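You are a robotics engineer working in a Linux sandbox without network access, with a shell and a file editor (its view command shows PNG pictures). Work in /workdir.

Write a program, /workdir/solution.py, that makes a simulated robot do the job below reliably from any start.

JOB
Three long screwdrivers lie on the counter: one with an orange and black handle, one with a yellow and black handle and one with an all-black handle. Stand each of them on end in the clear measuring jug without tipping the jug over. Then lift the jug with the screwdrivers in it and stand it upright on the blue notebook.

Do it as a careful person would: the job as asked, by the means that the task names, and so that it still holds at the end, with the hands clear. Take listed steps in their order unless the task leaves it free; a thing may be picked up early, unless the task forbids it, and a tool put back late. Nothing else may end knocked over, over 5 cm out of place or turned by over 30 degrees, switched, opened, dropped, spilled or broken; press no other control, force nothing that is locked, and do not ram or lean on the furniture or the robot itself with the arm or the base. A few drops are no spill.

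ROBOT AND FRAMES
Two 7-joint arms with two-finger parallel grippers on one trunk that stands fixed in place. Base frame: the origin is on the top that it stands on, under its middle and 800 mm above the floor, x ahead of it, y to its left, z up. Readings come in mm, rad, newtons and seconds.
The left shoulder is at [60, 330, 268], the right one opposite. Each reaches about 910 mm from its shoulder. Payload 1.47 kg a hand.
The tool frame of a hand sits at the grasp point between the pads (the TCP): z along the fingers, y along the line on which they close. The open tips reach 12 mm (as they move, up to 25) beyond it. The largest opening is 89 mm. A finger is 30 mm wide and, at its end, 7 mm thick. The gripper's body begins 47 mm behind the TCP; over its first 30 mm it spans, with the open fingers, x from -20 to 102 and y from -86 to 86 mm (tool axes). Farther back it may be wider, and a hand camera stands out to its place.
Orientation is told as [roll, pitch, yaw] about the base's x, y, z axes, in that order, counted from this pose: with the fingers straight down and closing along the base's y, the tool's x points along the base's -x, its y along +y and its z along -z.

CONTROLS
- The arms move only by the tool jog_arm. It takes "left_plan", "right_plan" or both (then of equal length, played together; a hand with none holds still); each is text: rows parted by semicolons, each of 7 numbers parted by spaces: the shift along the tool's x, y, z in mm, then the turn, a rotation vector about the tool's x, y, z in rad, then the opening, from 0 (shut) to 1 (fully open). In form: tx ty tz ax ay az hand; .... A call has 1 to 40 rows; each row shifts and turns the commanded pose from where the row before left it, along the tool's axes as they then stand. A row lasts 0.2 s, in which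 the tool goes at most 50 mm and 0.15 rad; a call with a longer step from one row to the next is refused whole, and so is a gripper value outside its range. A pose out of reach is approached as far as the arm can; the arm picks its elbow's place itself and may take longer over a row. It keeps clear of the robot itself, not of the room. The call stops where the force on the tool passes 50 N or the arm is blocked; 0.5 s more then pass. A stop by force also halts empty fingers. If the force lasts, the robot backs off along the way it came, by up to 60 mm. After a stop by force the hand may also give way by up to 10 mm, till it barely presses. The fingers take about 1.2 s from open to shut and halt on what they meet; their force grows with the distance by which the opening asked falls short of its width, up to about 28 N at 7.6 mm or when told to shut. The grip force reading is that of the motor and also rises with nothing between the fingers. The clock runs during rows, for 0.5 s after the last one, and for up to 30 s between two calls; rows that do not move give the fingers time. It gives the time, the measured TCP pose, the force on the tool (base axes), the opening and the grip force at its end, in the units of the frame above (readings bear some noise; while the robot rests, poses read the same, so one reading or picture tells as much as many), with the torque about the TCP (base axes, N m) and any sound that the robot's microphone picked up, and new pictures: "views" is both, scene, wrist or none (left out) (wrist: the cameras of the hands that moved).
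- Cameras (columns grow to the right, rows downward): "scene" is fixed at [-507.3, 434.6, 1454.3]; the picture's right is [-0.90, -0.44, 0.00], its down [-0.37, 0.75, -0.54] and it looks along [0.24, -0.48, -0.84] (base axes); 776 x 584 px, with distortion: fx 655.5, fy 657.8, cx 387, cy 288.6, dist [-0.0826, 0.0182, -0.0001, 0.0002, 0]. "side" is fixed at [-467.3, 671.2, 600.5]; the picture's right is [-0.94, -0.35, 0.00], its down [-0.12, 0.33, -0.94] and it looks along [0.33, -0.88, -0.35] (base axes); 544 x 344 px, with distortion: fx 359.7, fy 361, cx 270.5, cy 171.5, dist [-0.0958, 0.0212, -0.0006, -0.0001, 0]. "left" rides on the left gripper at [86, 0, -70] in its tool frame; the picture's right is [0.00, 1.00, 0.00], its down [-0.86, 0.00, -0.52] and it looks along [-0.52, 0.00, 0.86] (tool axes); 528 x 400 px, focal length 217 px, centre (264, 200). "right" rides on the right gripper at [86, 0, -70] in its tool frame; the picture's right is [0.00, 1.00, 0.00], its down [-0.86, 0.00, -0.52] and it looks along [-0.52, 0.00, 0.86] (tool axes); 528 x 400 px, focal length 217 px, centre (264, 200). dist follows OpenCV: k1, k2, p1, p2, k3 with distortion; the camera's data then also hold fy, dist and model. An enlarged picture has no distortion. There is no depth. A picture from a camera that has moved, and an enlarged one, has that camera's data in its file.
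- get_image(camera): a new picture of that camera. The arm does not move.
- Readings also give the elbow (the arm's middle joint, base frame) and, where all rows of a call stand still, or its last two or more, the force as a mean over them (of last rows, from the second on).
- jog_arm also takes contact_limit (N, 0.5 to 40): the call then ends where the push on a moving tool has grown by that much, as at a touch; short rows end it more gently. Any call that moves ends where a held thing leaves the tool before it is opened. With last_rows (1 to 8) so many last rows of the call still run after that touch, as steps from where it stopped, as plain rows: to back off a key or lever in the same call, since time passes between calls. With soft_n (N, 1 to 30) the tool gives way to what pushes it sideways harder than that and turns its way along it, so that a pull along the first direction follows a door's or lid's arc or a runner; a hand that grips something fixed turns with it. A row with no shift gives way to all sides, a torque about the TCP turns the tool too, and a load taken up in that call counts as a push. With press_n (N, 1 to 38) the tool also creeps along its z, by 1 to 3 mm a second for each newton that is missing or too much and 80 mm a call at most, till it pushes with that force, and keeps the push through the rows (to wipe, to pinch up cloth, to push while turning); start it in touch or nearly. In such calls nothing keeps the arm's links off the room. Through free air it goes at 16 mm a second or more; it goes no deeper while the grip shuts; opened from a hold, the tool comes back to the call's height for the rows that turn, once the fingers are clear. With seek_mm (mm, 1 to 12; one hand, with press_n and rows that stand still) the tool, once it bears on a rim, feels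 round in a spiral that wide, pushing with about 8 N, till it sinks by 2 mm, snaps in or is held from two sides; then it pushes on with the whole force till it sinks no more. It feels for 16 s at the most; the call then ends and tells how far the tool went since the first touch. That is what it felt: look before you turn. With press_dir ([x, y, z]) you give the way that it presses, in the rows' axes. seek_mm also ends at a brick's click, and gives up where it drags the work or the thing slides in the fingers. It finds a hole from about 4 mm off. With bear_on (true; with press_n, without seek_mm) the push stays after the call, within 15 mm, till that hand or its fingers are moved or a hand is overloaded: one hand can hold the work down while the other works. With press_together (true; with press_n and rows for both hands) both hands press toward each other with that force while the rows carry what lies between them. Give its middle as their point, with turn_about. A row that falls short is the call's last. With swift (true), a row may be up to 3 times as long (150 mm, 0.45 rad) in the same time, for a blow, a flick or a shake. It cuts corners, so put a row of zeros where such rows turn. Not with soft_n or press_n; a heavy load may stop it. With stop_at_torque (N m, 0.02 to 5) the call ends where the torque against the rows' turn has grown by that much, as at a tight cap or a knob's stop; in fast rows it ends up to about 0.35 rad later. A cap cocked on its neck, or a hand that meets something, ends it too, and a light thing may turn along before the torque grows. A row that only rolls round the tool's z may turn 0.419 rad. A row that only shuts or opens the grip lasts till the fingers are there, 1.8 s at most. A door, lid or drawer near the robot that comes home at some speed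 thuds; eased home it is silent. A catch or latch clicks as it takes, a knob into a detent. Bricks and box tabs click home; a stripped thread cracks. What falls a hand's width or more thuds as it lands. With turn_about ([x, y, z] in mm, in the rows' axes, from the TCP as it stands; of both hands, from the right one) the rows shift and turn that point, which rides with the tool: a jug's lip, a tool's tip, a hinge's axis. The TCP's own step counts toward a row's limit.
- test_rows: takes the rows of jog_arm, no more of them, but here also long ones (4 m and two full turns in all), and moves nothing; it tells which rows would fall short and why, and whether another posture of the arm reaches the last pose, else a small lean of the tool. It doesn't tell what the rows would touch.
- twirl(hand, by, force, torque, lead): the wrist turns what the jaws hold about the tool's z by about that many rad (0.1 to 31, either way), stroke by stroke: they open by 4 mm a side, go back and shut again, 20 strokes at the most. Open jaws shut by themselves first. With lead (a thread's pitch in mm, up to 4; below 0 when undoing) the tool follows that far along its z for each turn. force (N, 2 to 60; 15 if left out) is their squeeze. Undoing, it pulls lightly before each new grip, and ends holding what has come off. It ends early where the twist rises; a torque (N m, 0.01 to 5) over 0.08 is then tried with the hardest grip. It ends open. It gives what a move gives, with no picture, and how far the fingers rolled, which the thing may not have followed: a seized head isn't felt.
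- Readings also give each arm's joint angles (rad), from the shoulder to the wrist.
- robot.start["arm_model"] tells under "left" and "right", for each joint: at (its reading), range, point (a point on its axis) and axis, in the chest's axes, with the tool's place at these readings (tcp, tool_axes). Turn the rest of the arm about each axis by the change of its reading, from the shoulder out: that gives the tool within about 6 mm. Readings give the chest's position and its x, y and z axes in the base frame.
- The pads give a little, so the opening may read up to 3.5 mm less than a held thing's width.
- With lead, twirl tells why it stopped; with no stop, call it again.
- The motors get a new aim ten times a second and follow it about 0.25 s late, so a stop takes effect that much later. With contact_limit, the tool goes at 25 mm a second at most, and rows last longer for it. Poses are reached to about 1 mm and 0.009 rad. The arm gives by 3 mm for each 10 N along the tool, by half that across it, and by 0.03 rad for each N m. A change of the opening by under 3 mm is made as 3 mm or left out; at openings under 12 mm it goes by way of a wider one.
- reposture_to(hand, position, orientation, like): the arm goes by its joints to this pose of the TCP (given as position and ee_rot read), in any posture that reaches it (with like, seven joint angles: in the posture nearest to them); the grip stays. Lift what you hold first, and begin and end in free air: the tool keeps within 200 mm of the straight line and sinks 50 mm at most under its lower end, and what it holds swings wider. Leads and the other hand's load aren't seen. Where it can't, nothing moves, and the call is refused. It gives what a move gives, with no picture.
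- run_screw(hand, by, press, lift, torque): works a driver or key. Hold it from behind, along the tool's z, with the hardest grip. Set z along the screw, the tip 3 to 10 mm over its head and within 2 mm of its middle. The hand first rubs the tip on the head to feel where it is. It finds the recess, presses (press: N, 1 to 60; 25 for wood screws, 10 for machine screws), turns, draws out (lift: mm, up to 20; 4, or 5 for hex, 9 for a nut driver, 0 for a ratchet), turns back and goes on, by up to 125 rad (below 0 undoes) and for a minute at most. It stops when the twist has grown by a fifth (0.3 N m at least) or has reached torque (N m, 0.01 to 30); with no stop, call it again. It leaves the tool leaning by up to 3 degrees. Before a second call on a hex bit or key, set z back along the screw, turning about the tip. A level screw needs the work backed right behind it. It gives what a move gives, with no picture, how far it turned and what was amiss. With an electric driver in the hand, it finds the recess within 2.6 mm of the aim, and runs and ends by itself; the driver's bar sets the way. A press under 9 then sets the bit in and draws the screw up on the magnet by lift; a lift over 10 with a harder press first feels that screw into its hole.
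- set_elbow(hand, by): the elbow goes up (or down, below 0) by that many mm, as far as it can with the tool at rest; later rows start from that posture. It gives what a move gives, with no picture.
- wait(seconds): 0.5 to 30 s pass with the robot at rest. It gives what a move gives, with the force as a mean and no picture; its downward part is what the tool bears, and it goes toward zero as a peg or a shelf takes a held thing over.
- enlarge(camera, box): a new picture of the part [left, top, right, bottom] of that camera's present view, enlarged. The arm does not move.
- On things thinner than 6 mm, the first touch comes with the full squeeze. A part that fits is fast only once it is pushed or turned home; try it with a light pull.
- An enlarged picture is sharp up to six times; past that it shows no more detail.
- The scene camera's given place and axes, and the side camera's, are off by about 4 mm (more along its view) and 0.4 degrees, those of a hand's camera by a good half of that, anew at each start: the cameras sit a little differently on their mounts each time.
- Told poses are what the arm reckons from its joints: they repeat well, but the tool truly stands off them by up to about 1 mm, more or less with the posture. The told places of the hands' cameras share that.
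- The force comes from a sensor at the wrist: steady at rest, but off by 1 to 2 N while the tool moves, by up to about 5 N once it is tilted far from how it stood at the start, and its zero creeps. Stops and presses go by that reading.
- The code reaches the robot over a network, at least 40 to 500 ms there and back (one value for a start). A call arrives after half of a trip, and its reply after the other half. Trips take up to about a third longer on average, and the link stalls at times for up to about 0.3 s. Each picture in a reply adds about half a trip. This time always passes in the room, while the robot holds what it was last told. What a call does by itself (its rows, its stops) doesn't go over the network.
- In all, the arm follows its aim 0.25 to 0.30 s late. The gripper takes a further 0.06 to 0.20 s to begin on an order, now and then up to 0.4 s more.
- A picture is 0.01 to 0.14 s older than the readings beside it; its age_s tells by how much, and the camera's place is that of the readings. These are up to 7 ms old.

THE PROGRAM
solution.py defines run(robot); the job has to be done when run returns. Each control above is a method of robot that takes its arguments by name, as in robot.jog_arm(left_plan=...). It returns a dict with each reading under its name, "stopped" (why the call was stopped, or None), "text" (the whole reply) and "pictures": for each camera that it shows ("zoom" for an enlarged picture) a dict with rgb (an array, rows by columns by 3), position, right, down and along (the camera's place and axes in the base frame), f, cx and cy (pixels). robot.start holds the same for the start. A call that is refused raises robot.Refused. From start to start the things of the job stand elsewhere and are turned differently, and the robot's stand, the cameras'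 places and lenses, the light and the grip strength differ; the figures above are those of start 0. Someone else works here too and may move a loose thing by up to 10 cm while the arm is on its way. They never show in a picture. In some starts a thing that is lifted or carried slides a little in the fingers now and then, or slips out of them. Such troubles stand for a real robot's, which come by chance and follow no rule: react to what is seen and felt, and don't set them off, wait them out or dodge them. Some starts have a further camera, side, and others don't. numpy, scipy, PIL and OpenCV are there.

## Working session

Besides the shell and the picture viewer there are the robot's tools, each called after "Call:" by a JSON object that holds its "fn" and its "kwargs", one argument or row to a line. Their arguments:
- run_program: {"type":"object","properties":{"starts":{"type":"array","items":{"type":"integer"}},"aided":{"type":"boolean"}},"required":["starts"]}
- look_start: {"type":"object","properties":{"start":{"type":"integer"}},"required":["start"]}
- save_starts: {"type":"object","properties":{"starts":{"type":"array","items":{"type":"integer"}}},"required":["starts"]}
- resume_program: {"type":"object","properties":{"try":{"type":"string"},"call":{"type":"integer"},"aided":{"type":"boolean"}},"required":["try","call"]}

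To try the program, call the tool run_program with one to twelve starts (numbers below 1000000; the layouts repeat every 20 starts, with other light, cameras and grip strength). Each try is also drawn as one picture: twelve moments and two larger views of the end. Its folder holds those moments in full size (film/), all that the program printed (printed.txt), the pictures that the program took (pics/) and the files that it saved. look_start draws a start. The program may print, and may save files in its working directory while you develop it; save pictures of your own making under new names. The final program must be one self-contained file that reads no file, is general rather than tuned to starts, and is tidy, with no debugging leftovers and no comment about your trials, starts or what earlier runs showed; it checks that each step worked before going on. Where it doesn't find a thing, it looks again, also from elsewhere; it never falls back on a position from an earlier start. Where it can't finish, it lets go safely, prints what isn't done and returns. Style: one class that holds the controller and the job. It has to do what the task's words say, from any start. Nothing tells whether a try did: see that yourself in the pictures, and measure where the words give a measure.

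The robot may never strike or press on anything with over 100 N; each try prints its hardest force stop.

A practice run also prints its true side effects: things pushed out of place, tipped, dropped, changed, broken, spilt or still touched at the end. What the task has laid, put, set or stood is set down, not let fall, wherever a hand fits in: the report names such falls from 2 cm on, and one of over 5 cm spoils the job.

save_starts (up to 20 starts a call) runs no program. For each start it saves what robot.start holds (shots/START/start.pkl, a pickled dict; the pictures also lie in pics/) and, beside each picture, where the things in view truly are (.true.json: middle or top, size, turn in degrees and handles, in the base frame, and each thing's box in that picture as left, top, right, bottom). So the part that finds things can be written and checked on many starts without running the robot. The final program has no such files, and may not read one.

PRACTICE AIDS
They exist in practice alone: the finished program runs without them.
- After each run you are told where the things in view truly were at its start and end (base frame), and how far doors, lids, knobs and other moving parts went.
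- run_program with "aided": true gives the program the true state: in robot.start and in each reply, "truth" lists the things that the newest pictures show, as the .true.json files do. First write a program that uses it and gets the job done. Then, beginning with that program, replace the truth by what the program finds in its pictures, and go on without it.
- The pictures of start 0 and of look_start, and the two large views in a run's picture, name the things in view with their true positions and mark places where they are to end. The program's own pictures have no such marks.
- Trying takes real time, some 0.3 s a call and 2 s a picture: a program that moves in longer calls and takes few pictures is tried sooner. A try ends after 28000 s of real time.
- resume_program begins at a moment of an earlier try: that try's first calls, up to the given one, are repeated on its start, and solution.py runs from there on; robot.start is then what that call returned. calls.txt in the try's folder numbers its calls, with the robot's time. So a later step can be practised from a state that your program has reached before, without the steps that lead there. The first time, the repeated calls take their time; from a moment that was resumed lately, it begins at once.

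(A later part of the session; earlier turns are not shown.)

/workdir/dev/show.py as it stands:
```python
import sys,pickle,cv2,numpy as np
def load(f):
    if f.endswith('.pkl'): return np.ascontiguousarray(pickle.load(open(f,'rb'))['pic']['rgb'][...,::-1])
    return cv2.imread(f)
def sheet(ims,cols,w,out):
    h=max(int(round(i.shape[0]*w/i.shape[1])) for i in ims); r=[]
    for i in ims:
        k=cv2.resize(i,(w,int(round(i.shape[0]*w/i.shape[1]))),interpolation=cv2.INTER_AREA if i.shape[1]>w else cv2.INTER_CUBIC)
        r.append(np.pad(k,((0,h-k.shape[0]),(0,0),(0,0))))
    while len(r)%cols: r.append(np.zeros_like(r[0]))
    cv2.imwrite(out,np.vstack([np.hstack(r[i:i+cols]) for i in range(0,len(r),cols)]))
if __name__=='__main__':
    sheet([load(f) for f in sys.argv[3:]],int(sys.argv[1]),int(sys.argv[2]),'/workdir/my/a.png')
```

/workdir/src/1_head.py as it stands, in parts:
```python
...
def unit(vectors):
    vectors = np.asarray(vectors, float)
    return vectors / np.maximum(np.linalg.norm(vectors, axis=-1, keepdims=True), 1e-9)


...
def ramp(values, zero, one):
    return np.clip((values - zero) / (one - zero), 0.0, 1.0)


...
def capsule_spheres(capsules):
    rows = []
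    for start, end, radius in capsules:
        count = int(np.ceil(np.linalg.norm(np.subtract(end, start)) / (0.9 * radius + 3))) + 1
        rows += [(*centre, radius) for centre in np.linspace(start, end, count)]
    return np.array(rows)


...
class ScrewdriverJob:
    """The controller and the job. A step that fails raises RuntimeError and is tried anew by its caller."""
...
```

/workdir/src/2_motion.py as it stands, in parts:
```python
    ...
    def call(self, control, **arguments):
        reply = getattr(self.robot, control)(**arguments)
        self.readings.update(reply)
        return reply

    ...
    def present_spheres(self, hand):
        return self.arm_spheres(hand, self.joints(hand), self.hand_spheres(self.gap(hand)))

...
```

View /workdir/my/b.png

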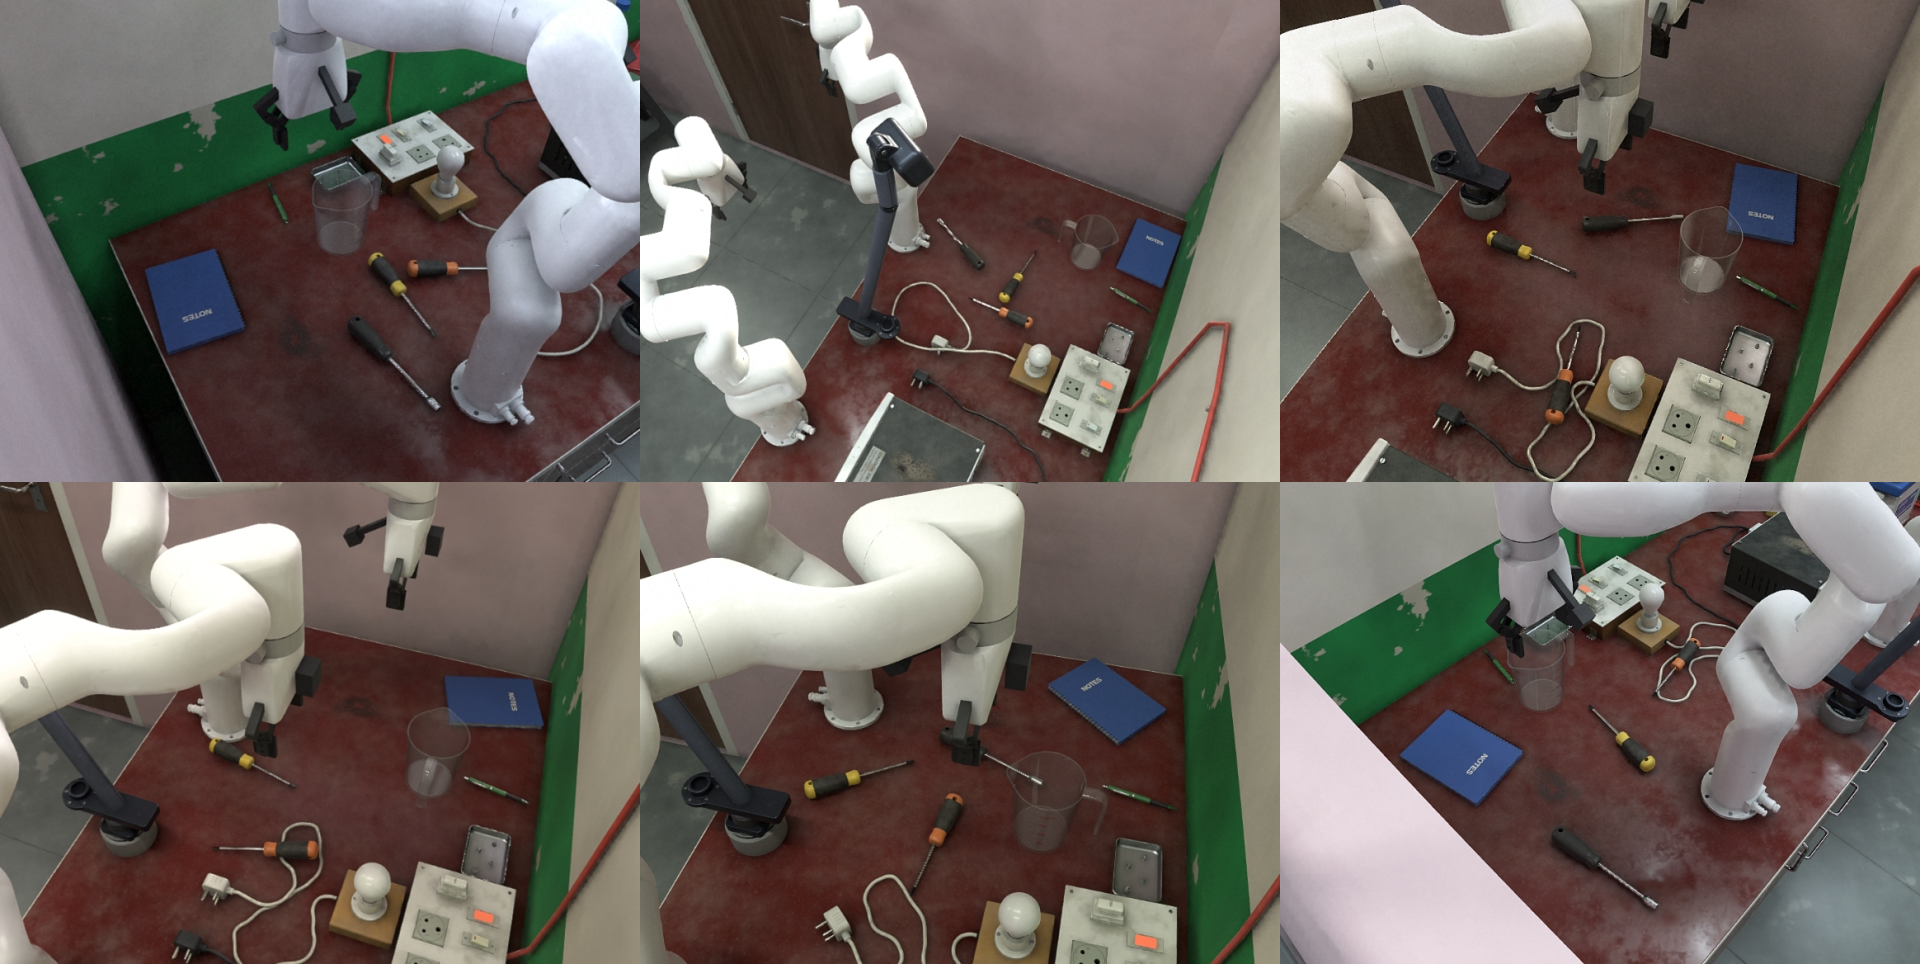

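View /workdir/my/a.png

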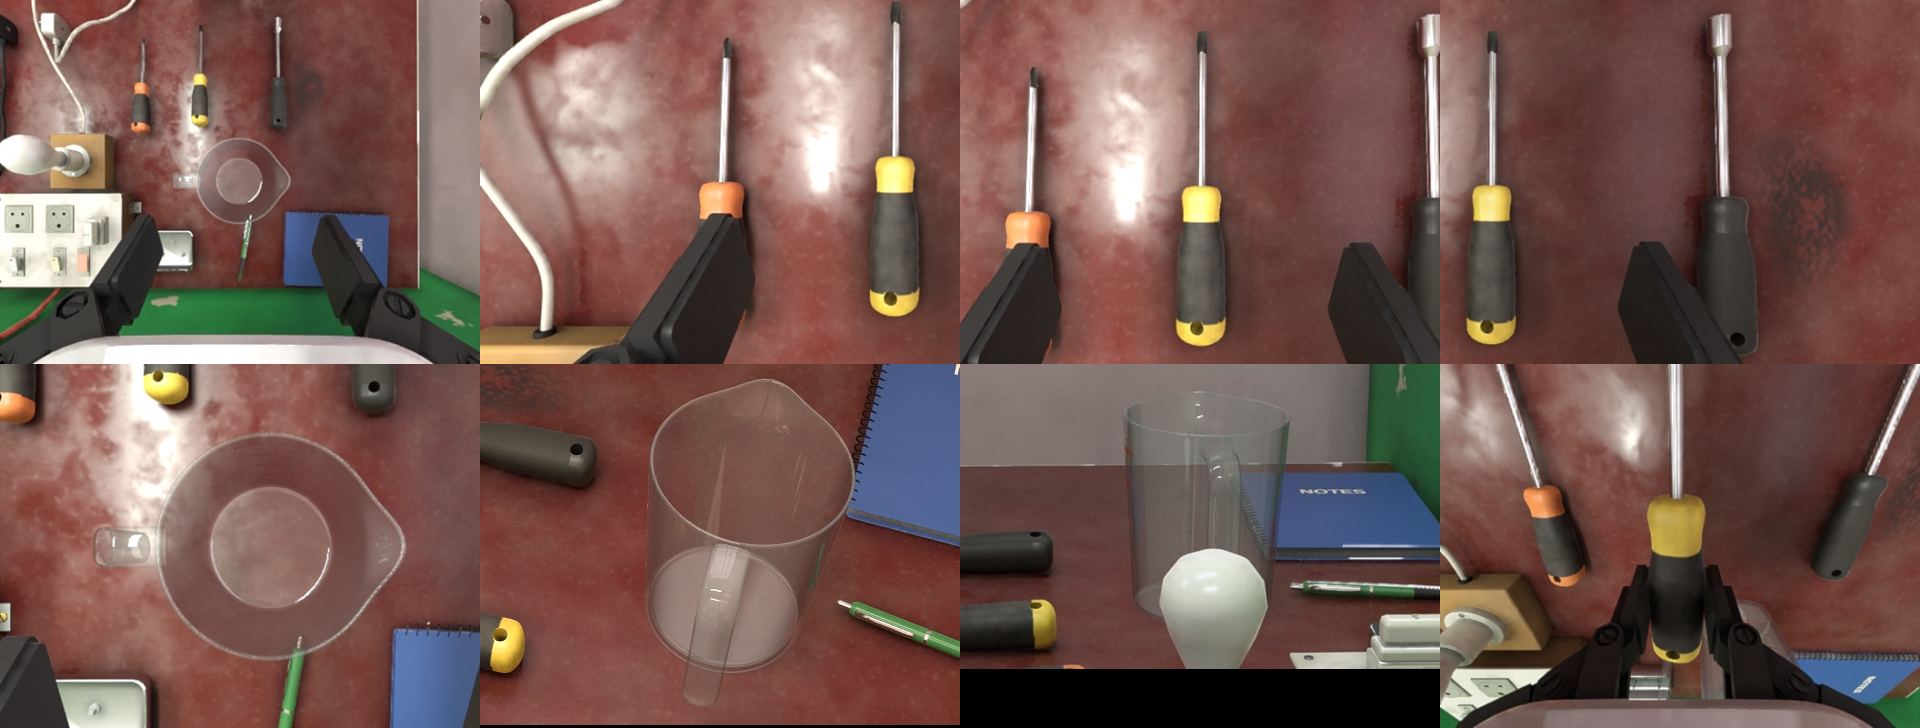

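```bash
cd /workdir && cat > src/3_vision.py <<'E'

    # ------------------------------------------------------------------ pictures

    @staticmethod
    def project(view, points):
        local = (points - view["position"]) @ np.array([view["right"], view["down"], view["along"]]).T
        plane = local[..., :2] / np.maximum(local[..., 2:], 1e-3)
        square = np.minimum((plane ** 2).sum(-1, keepdims=True), 2.0)
        k1, k2 = view.get("dist", (0, 0))[:2]
        focal = [view["f"], view.get("fy", view["f"])]
        return plane * (1 + k1 * square + k2 * square ** 2) * focal + [view["cx"], view["cy"]]

    def sample(self, view, layer, points):
        """A layer's values where the points appear; zero outside the picture."""
        pixels = np.clip(self.project(view, points) - 0.5, -9, 9999).astype(np.float32)
        values = cv2.remap(view[layer], pixels.reshape(-1, pixels.shape[-2], 2), None, cv2.INTER_LINEAR)
        return values.reshape(pixels.shape[:-1])

    def unhidden(self, picture):
        """Which pixels the robot itself does not cover."""
        rows, columns = picture["rgb"].shape[:2]
        plane = (np.dstack(np.meshgrid(np.arange(2, columns, 4), np.arange(2, rows, 4)))
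                 - [picture["cx"], picture["cy"]]) / picture["f"]
        plane /= 1 + picture.get("dist", (0,))[0] * (plane ** 2).sum(-1, keepdims=True)
        rays = unit(picture["along"] + plane @ np.array([picture["right"], picture["down"]]))
        spheres = np.vstack([capsule_spheres(MAST_CAPSULES)] + [self.present_spheres(hand) for hand in HANDS])
        offsets = spheres[:, :3] - picture["position"]
        distances = np.linalg.norm(offsets, axis=1)
        sines = (spheres[:, 3] + 1 + 0.008 * distances) / distances
        covered = (rays @ unit(offsets[sines < 1]).T > np.sqrt(1 - sines[sines < 1] ** 2)).any(-1)
        return cv2.resize(1 - covered.astype(np.float32), (columns, rows))

    def study(self, picture):
        """The picture with one layer for each colour that matters, and one in which steel and edges shine."""
        logs = np.log(cv2.GaussianBlur(picture["rgb"].astype(np.float32), (0, 0), 0.6) + 4)
        warmth, gold, light = logs[..., 0] - logs[..., 1], logs[..., 1] - logs[..., 2], logs.mean(-1)
        seen = self.unhidden(picture)
        red = ramp(warmth, 0.14, 0.26) * ramp(gold, 0.33, 0.23)
        level = np.average(light, weights=red * seen + 1e-6)
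        vivid = ramp(light - level, -0.3, 0.1) * ramp(gold, 0.17, 0.3)
        hue = warmth - 0.4 * gold
        layers = {
            "seen": 1.0,
            "red": red,
            "orange": vivid * ramp(hue, 0.0, 0.1),
            "yellow": vivid * ramp(hue, 0.08, -0.02) * ramp(warmth, -0.15, -0.05),
            "black": ramp(light - level, 0.7, 0.3) * ramp(np.abs(warmth), 0.28, 0.14) * ramp(np.abs(gold - 0.05), 0.4, 0.25),
            "blue": ramp(gold, -0.12, -0.25) * ramp(warmth, 0.0, -0.12),
        }
        return {**picture, **{name: (layer * seen).astype(np.float32) for name, layer in layers.items()},
                "shine": light - 0.7 * np.hypot(warmth, gold)}

    def snap(self, camera):
        return self.study(self.call("get_image", camera=camera)["pictures"][camera])

    def close_up(self, camera, view, point, radius):
        """An enlargement of what a camera's present view shows within a radius of a point."""
        size = np.array(view["rgb"].shape[1::-1])
        half = np.minimum(size / size[1] * radius * view["f"] / np.linalg.norm(point - view["position"]), size / 2)
        middle = np.clip(self.project(view, point), half, size - half)
        box = np.r_[middle - half, middle + half].astype(int).tolist()
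        return self.study(self.call("enlarge", camera=camera, box=box)["pictures"]["zoom"])

    # ------------------------------------------------------------------ the map

    def carve(self, view):
        """Lower the height map to wherever this picture sees past to the bare counter."""
        for height in np.arange(0, MAP_TOP, CELL):
            tall = self.heights > height
            bare = tall & (self.sample(view, "red", self.cells + height * UP) > 0.5)
            self.heights[bare] = height
        plain = (self.sample(view, "red", self.cells) > 0.95) & (self.sample(view, "warm", self.cells) > 0.5)
        self.counter |= ndimage.binary_opening(plain, np.ones((3, 3)))

    def top(self):
        """Which cells lie on the counter's top: the box round its largest bare patch."""
        patches, _ = ndimage.label(ndimage.binary_closing(self.counter, iterations=3))
        bare = self.cells[patches == 1 + np.bincount(patches[patches > 0] - 1).argmax()]
        return np.percentile(bare[:, :2], 0.1, axis=0), np.percentile(bare[:, :2], 99.9, axis=0)
E
cat > dev/vt.py <<'E'
import sys,json,pickle,time,types; sys.path.insert(0,'/workdir/dev')
import numpy as np, cv2
from show import sheet
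np.set_printoptions(precision=2,suppress=True,linewidth=200)
def module(parts=('1_head','2_motion','3_vision')):
    m=types.ModuleType('sol'); exec(compile(''.join(open(f'/workdir/src/{p}.py').read() for p in parts),'sol','exec'),m.__dict__); return m
S=lambda i: pickle.load(open(f'/workdir/shots/{i}/start.pkl','rb'))
def truth(i):
    T={}
    for c in ('scene','side','left','right'):
        try: T.update({t['name']:t for t in json.load(open(f'/workdir/shots/{i}/pics/000_{c}.true.json'))['things']})
        except FileNotFoundError: pass
    return T
NAMES={'orange':'cross screwdriver','yellow':'flat screwdriver','black':'nut driver'}
LEN={'orange':204,'yellow':214,'black':229}
def tdriver(T,n):
    t=T[NAMES[n]]; c=np.array(t['centre'],float); d=c-np.array(t['handles'][0]); d/=np.linalg.norm(d)
    if t['tilt']<10 and abs(d[2])<.2: y=np.radians(t['yaw']); d=np.array([np.cos(y),np.sin(y),0])
    return c-d*LEN[n]/2,d
def tjug(T):
    t=T['measuring jug']; y=np.radians(t['yaw']); return np.array([t['centre'][0]-15*np.cos(y),t['centre'][1]-15*np.sin(y),y,t['foot_top_z'][0]])
class R:
    class Refused(Exception): pass
    def __init__(s,st): s.start=st
def paint(v):
    im=v['red'][...,None]*[40,40,120]+v['orange'][...,None]*[0,128,255]+v['yellow'][...,None]*[0,255,255]+v['black'][...,None]*[255,255,255]+v['blue'][...,None]*[255,0,0]+(1-v['seen'][...,None])*v['rgb'][...,::-1]*[.2,.5,.2]
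    return np.clip(im,0,255).astype(np.uint8)
if __name__=='__main__':
    m=module(); ims=[]
    for i in map(int,sys.argv[2:]):
        s=S(i); j=m.ScrewdriverJob(R(s)); t=time.time(); v=j.study(s['pictures'][sys.argv[1]]); ims.append(paint(v))
    print(time.time()-t); sheet(ims,4,480,'/workdir/my/a.png')
E
python dev/vt.py scene 0 1 2 3 4 5 6 7 8 9 10 11 12 13 14 15
```

```text
0.06412506103515625
```

View /workdir/my/a.png

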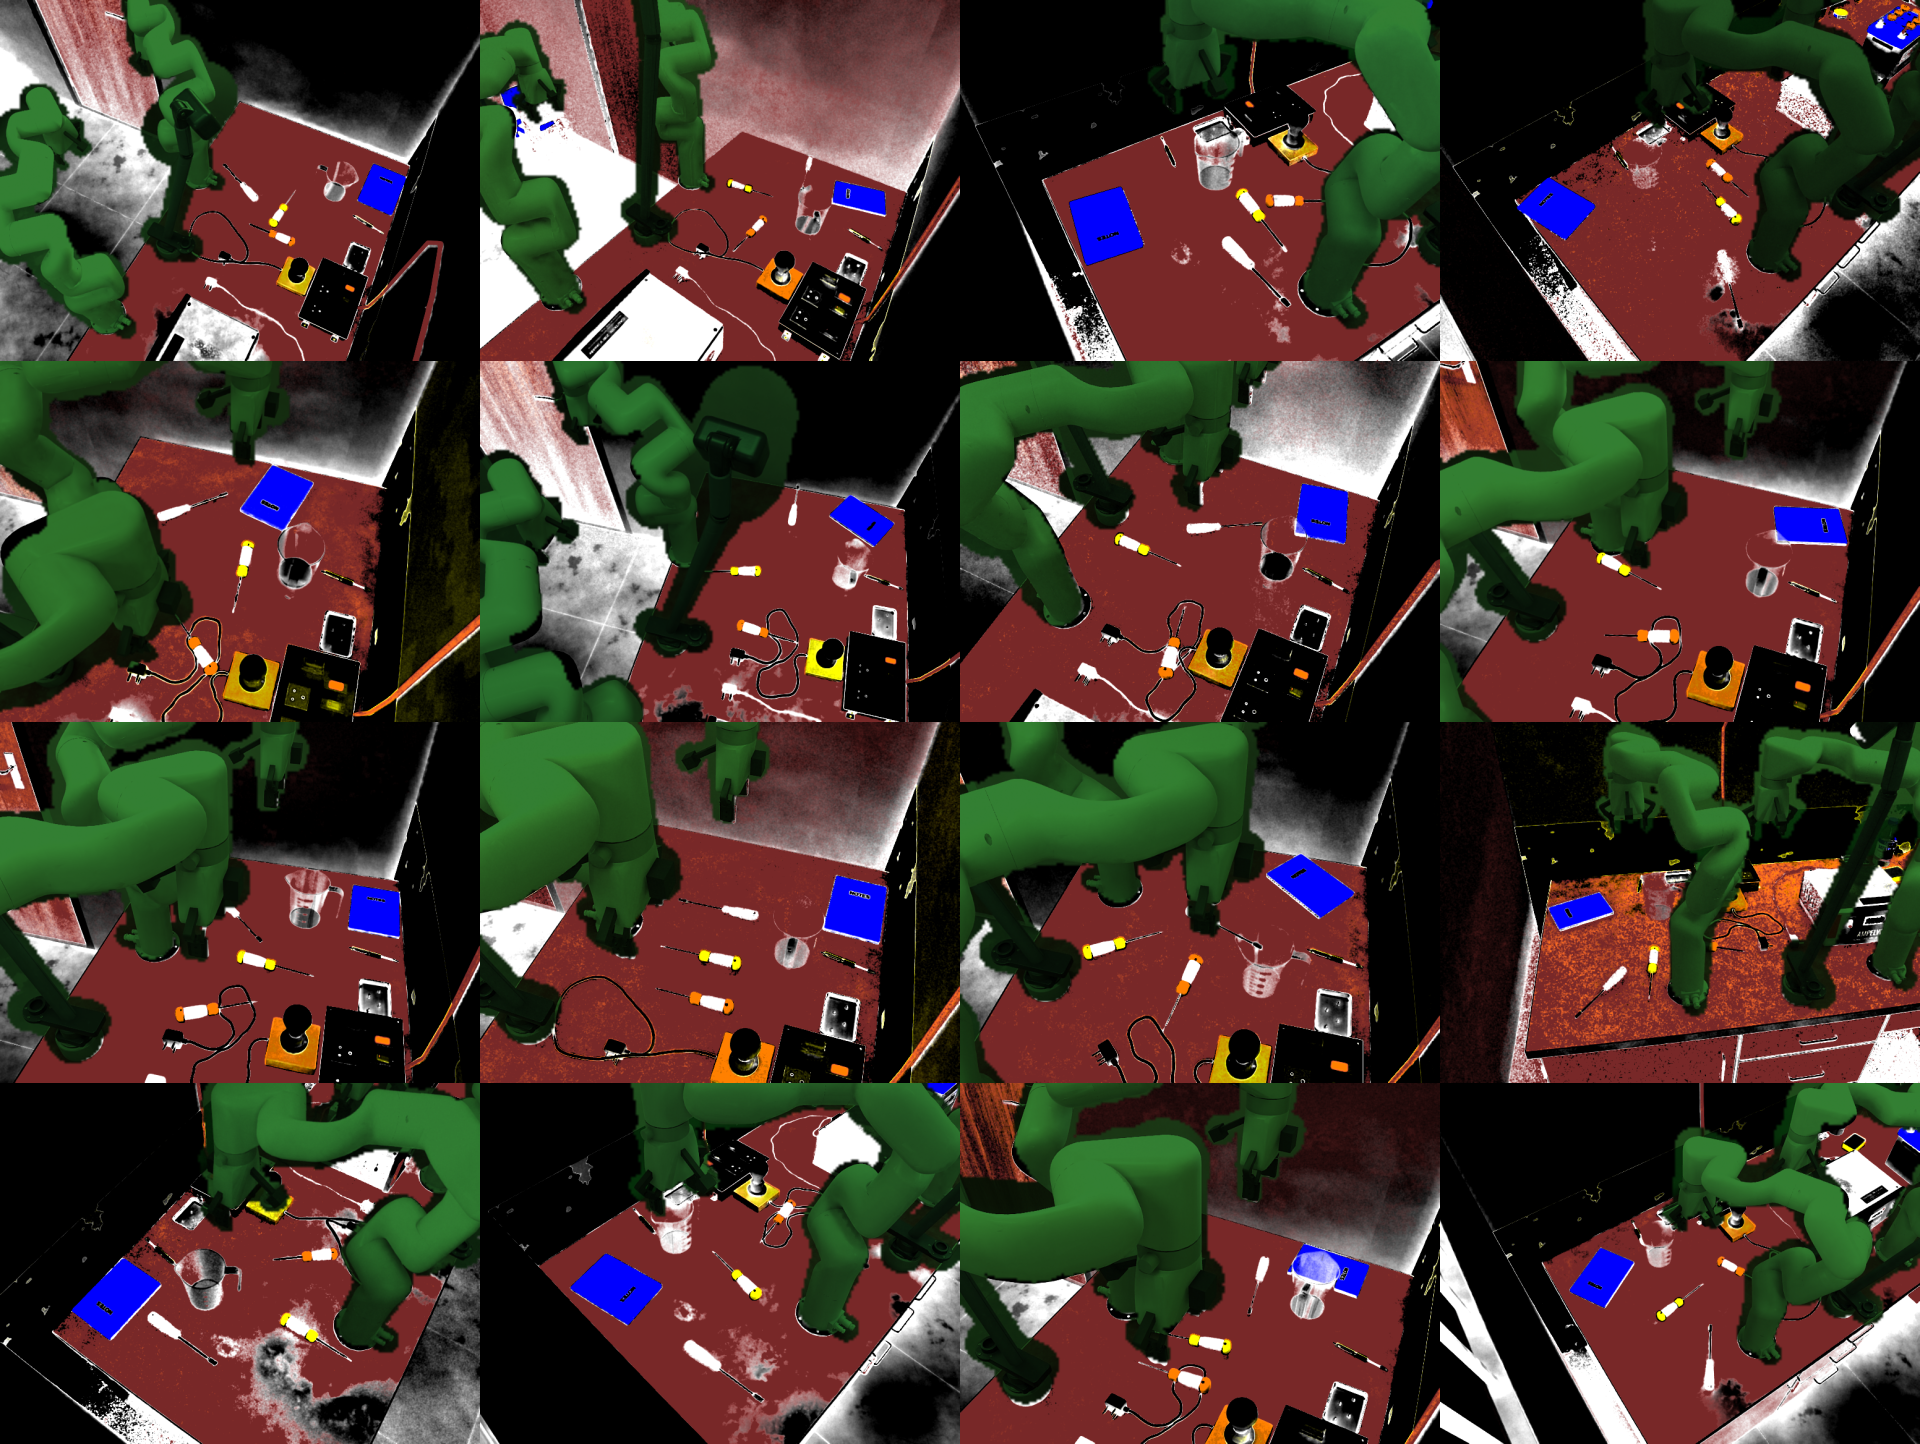

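```bash
cd /workdir && cat > /tmp/c.py <<'E'
import sys; sys.path.insert(0,'/workdir/dev')
from vt import *
m=module(); rng=np.random.default_rng(0)
for i in range(20):
  s=S(i); j=m.ScrewdriverJob(R(s)); T=truth(i)
  sg=np.sign(T['notebook']['centre'][0]); oy={6:-400,16:-400,18:-400,10:-200,7:-100,19:-100,9:-50,5:-50,1:-50}.get(i,0)
  out=''
  for cam in ('scene','left'):
    v=j.study(s['pictures'][cam]); l=np.log(cv2.GaussianBlur(v['rgb'].astype(np.float32),(0,0),1)+4)
    v['a']=l[...,0]-l[...,1]; v['b']=l[...,1]-l[...,2]; v['l']=l.mean(-1)
    def med(P):
        ok=j.sample(v,'seen',P)>.9
        return np.array([np.median(j.sample(v,k,P)[ok]) if ok.sum()>2 else np.nan for k in 'abl'])
    C=lambda x,y,z: np.stack(np.broadcast_arrays(sg*x,sg*(y+oy),z),-1)
    hid=v['seen']<.1; hid&=v['l']>np.percentile(v['l'][hid],60 if cam=='scene' else 85)
    w=np.array([np.median(v[k][hid]) for k in 'abl'])
    c=med(C(rng.uniform(100,420,300),rng.uniform(300,780,300),0)); p=med(C(rng.uniform(100,700,50),900,rng.uniform(50,300,50)))
    b,d=tdriver(T,'orange'); o=med(b+d*rng.uniform(90,98,(8,1))+[0,0,8]); b,d=tdriver(T,'yellow'); y=med(b+d*rng.uniform(90,98,(8,1))+[0,0,8]); g=med(b+d*rng.uniform(35,70,(8,1))+[0,0,8])
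    f=lambda x:'%5.2f%5.2f%4.1f'%tuple(x)
    out+=' || W'+f(w)+' C'+f(c)+(' P'+f(p) if cam=='scene' else '')+' O'+f(o)+' Y'+f(y)+' G'+f(g)
  print('%2d'%i+out)
E
python /tmp/c.py 2>/dev/null
```

```text
 0 || W-0.00 0.00 5.6 C 0.47 0.08 4.1 P 0.11 0.00 4.8 O 0.43 0.41 4.9 Y 0.13 0.81 4.9 G 0.03 0.10 3.9 || W 0.00 0.07 5.0 C  nan  nan nan O  nan  nan nan Y  nan  nan nan G  nan  nan nan
 1 || W 0.06 0.07 5.4 C 0.53 0.13 4.1 P 0.21 0.07 4.7 O 0.52 0.49 4.9 Y 0.21 0.73 5.0 G 0.11 0.14 4.1 || W-0.02 0.06 5.3 C  nan  nan nan O  nan  nan nan Y  nan  nan nan G  nan  nan nan
 2 || W-0.03-0.08 5.3 C 0.41 0.01 3.9 P 0.06-0.06 4.8 O 0.43 0.33 4.7 Y 0.10 0.63 4.9 G-0.03-0.00 4.1 || W 0.02-0.06 5.1 C 0.42-0.02 4.2 O 0.45 0.40 5.0 Y 0.09 0.48 5.2 G-0.00-0.01 4.4
 3 || W 0.03 0.00 4.7 C 0.52 0.11 3.4 P 0.14 0.00 4.5 O 0.53 0.49 4.3 Y 0.17 0.78 4.3 G 0.07 0.09 3.4 || W 0.12 0.07 5.1 C 0.55 0.15 4.3 O 0.35 0.43 5.2 Y 0.14 0.72 5.2 G 0.10 0.14 4.4
 4 || W 0.01 0.08 5.4 C 0.46 0.13 3.8 P 0.14 0.10 4.5 O 0.51 0.50 4.6 Y 0.16 0.88 4.7 G 0.06 0.17 3.8 || W 0.06 0.06 5.0 C 0.40 0.13 4.2 O 0.48 0.51 4.9 Y 0.14 0.77 5.1 G 0.06 0.15 4.2
 5 || W-0.08-0.00 5.4 C 0.46 0.08 3.8 P 0.05-0.01 4.5 O 0.42 0.43 4.5 Y 0.11 0.61 4.5 G-0.04 0.10 3.9 || W 0.01 0.10 4.9 C  nan  nan nan O  nan  nan nan Y  nan  nan nan G  nan  nan nan
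 6 || W 0.00 0.06 5.3 C 0.51 0.12 3.9 P 0.15 0.06 4.4 O 0.40 0.38 4.5 Y 0.14 0.66 4.5 G 0.06 0.16 3.6 || W 0.02 0.02 5.4 C 0.39 0.09 4.6 O 0.32 0.44 5.2 Y  nan  nan nan G  nan  nan nan
 7 || W 0.01 0.05 5.5 C 0.55 0.11 3.9 P 0.15 0.06 4.7 O 0.54 0.39 4.5 Y 0.18 0.82 4.9 G 0.07 0.10 4.1 || W 0.05 0.03 5.2 C 0.45 0.09 4.4 O 0.53 0.48 4.9 Y  nan  nan nan G  nan  nan nan
 8 || W 0.00 0.04 5.5 C 0.53 0.09 4.0 P 0.14 0.04 4.7 O 0.55 0.51 4.7 Y 0.15 0.74 4.9 G 0.04 0.10 4.1 || W-0.04-0.01 5.2 C 0.39 0.05 4.2 O 0.34 0.32 5.1 Y 0.08 0.69 5.1 G-0.02 0.04 4.3
 9 || W 0.01 0.07 5.5 C 0.59 0.15 3.9 P 0.19 0.09 4.7 O 0.52 0.18 4.2 Y 0.42 0.38 4.2 G 0.13 0.14 4.0 || W 0.04 0.01 5.2 C 0.46 0.08 4.3 O 0.40 0.39 5.1 Y 0.07 0.58 5.3 G 0.04 0.07 4.5
10 || W-0.01 0.05 5.5 C 0.52 0.14 3.9 P 0.11 0.05 4.6 O 0.51 0.55 4.6 Y 0.16 0.70 4.7 G 0.04 0.14 3.9 || W 0.02 0.08 4.9 C 0.35 0.10 4.3 O 0.38 0.42 4.9 Y  nan  nan nan G  nan  nan nan
11 || W 0.04 0.07 5.2 C 0.55 0.19 4.0 P 0.16 0.08 4.8 O 0.59 0.34 4.2 Y 0.17 0.74 4.9 G 0.06 0.16 4.1 || W 0.05 0.04 5.1 C 0.48 0.11 4.2 O  nan  nan nan Y  nan  nan nan G  nan  nan nan
12 || W-0.04-0.00 5.5 C 0.34 0.09 3.8 P 0.06 0.03 4.5 O 0.45 0.42 4.5 Y 0.11 0.75 4.6 G-0.04 0.09 3.7 || W-0.06 0.00 5.1 C 0.36 0.06 4.3 O 0.30 0.35 5.2 Y  nan  nan nan G  nan  nan nan
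13 || W-0.00-0.02 5.2 C 0.39 0.05 4.2 P 0.07-0.03 5.4 O 0.42 0.41 4.8 Y 0.10 0.72 5.0 G-0.00 0.05 4.2 || W 0.03 0.01 5.3 C 0.43 0.07 4.5 O 0.29 0.31 5.3 Y 0.04 0.55 5.3 G 0.01 0.07 4.6
14 || W 0.03 0.07 5.3 C 0.58 0.12 3.8 P 0.17 0.06 4.6 O 0.57 0.08 4.1 Y 0.40 0.28 4.1 G 0.18 0.09 3.9 || W 0.07 0.04 4.9 C 0.51 0.11 4.1 O 0.43 0.42 4.9 Y 0.15 0.70 5.0 G 0.06 0.10 4.2
15 || W 0.01 0.02 5.5 C 0.47 0.12 4.0 P 0.13 0.02 4.8 O 0.45 0.33 4.5 Y 0.51 0.28 3.7 G 0.25 0.13 3.7 || W 0.12 0.05 5.1 C 0.51 0.09 4.5 O 0.31 0.37 5.2 Y 0.15 0.74 5.1 G 0.06 0.12 4.3
16 || W 0.00 0.03 5.5 C 0.49 0.10 4.4 P 0.14 0.02 4.9 O 0.06 0.10 4.9 Y 0.33 0.21 4.3 G 0.07 0.19 4.3 || W 0.05 0.02 5.4 C 0.45 0.09 4.6 O 0.30 0.31 5.3 Y 0.03 0.51 5.4 G 0.05 0.08 4.6
17 || W-0.01 0.09 5.4 C 0.53 0.18 3.9 P 0.12 0.09 4.7 O 0.44 0.50 4.5 Y 0.14 0.84 4.8 G 0.02 0.16 3.9 || W 0.04 0.06 5.2 C 0.50 0.14 4.3 O 0.43 0.46 5.1 Y 0.09 0.72 5.2 G 0.04 0.12 4.4
18 || W-0.04 0.01 5.3 C 0.48 0.05 3.9 P 0.08 0.01 4.5 O 0.35 0.25 4.4 Y 0.24 0.33 4.2 G-0.00 0.07 4.0 || W 0.02 0.01 5.2 C 0.44 0.07 4.4 O 0.28 0.30 5.2 Y  nan  nan nan G 0.02 0.06 4.6
19 || W 0.01 0.10 5.2 C 0.53 0.13 4.0 P 0.13 0.06 4.7 O 0.49 0.51 4.7 Y 0.15 0.79 4.9 G 0.04 0.12 4.1 || W 0.07 0.07 4.9 C 0.46 0.15 4.2 O 0.51 0.49 4.8 Y 0.15 0.70 5.1 G 0.06 0.14 4.2
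```

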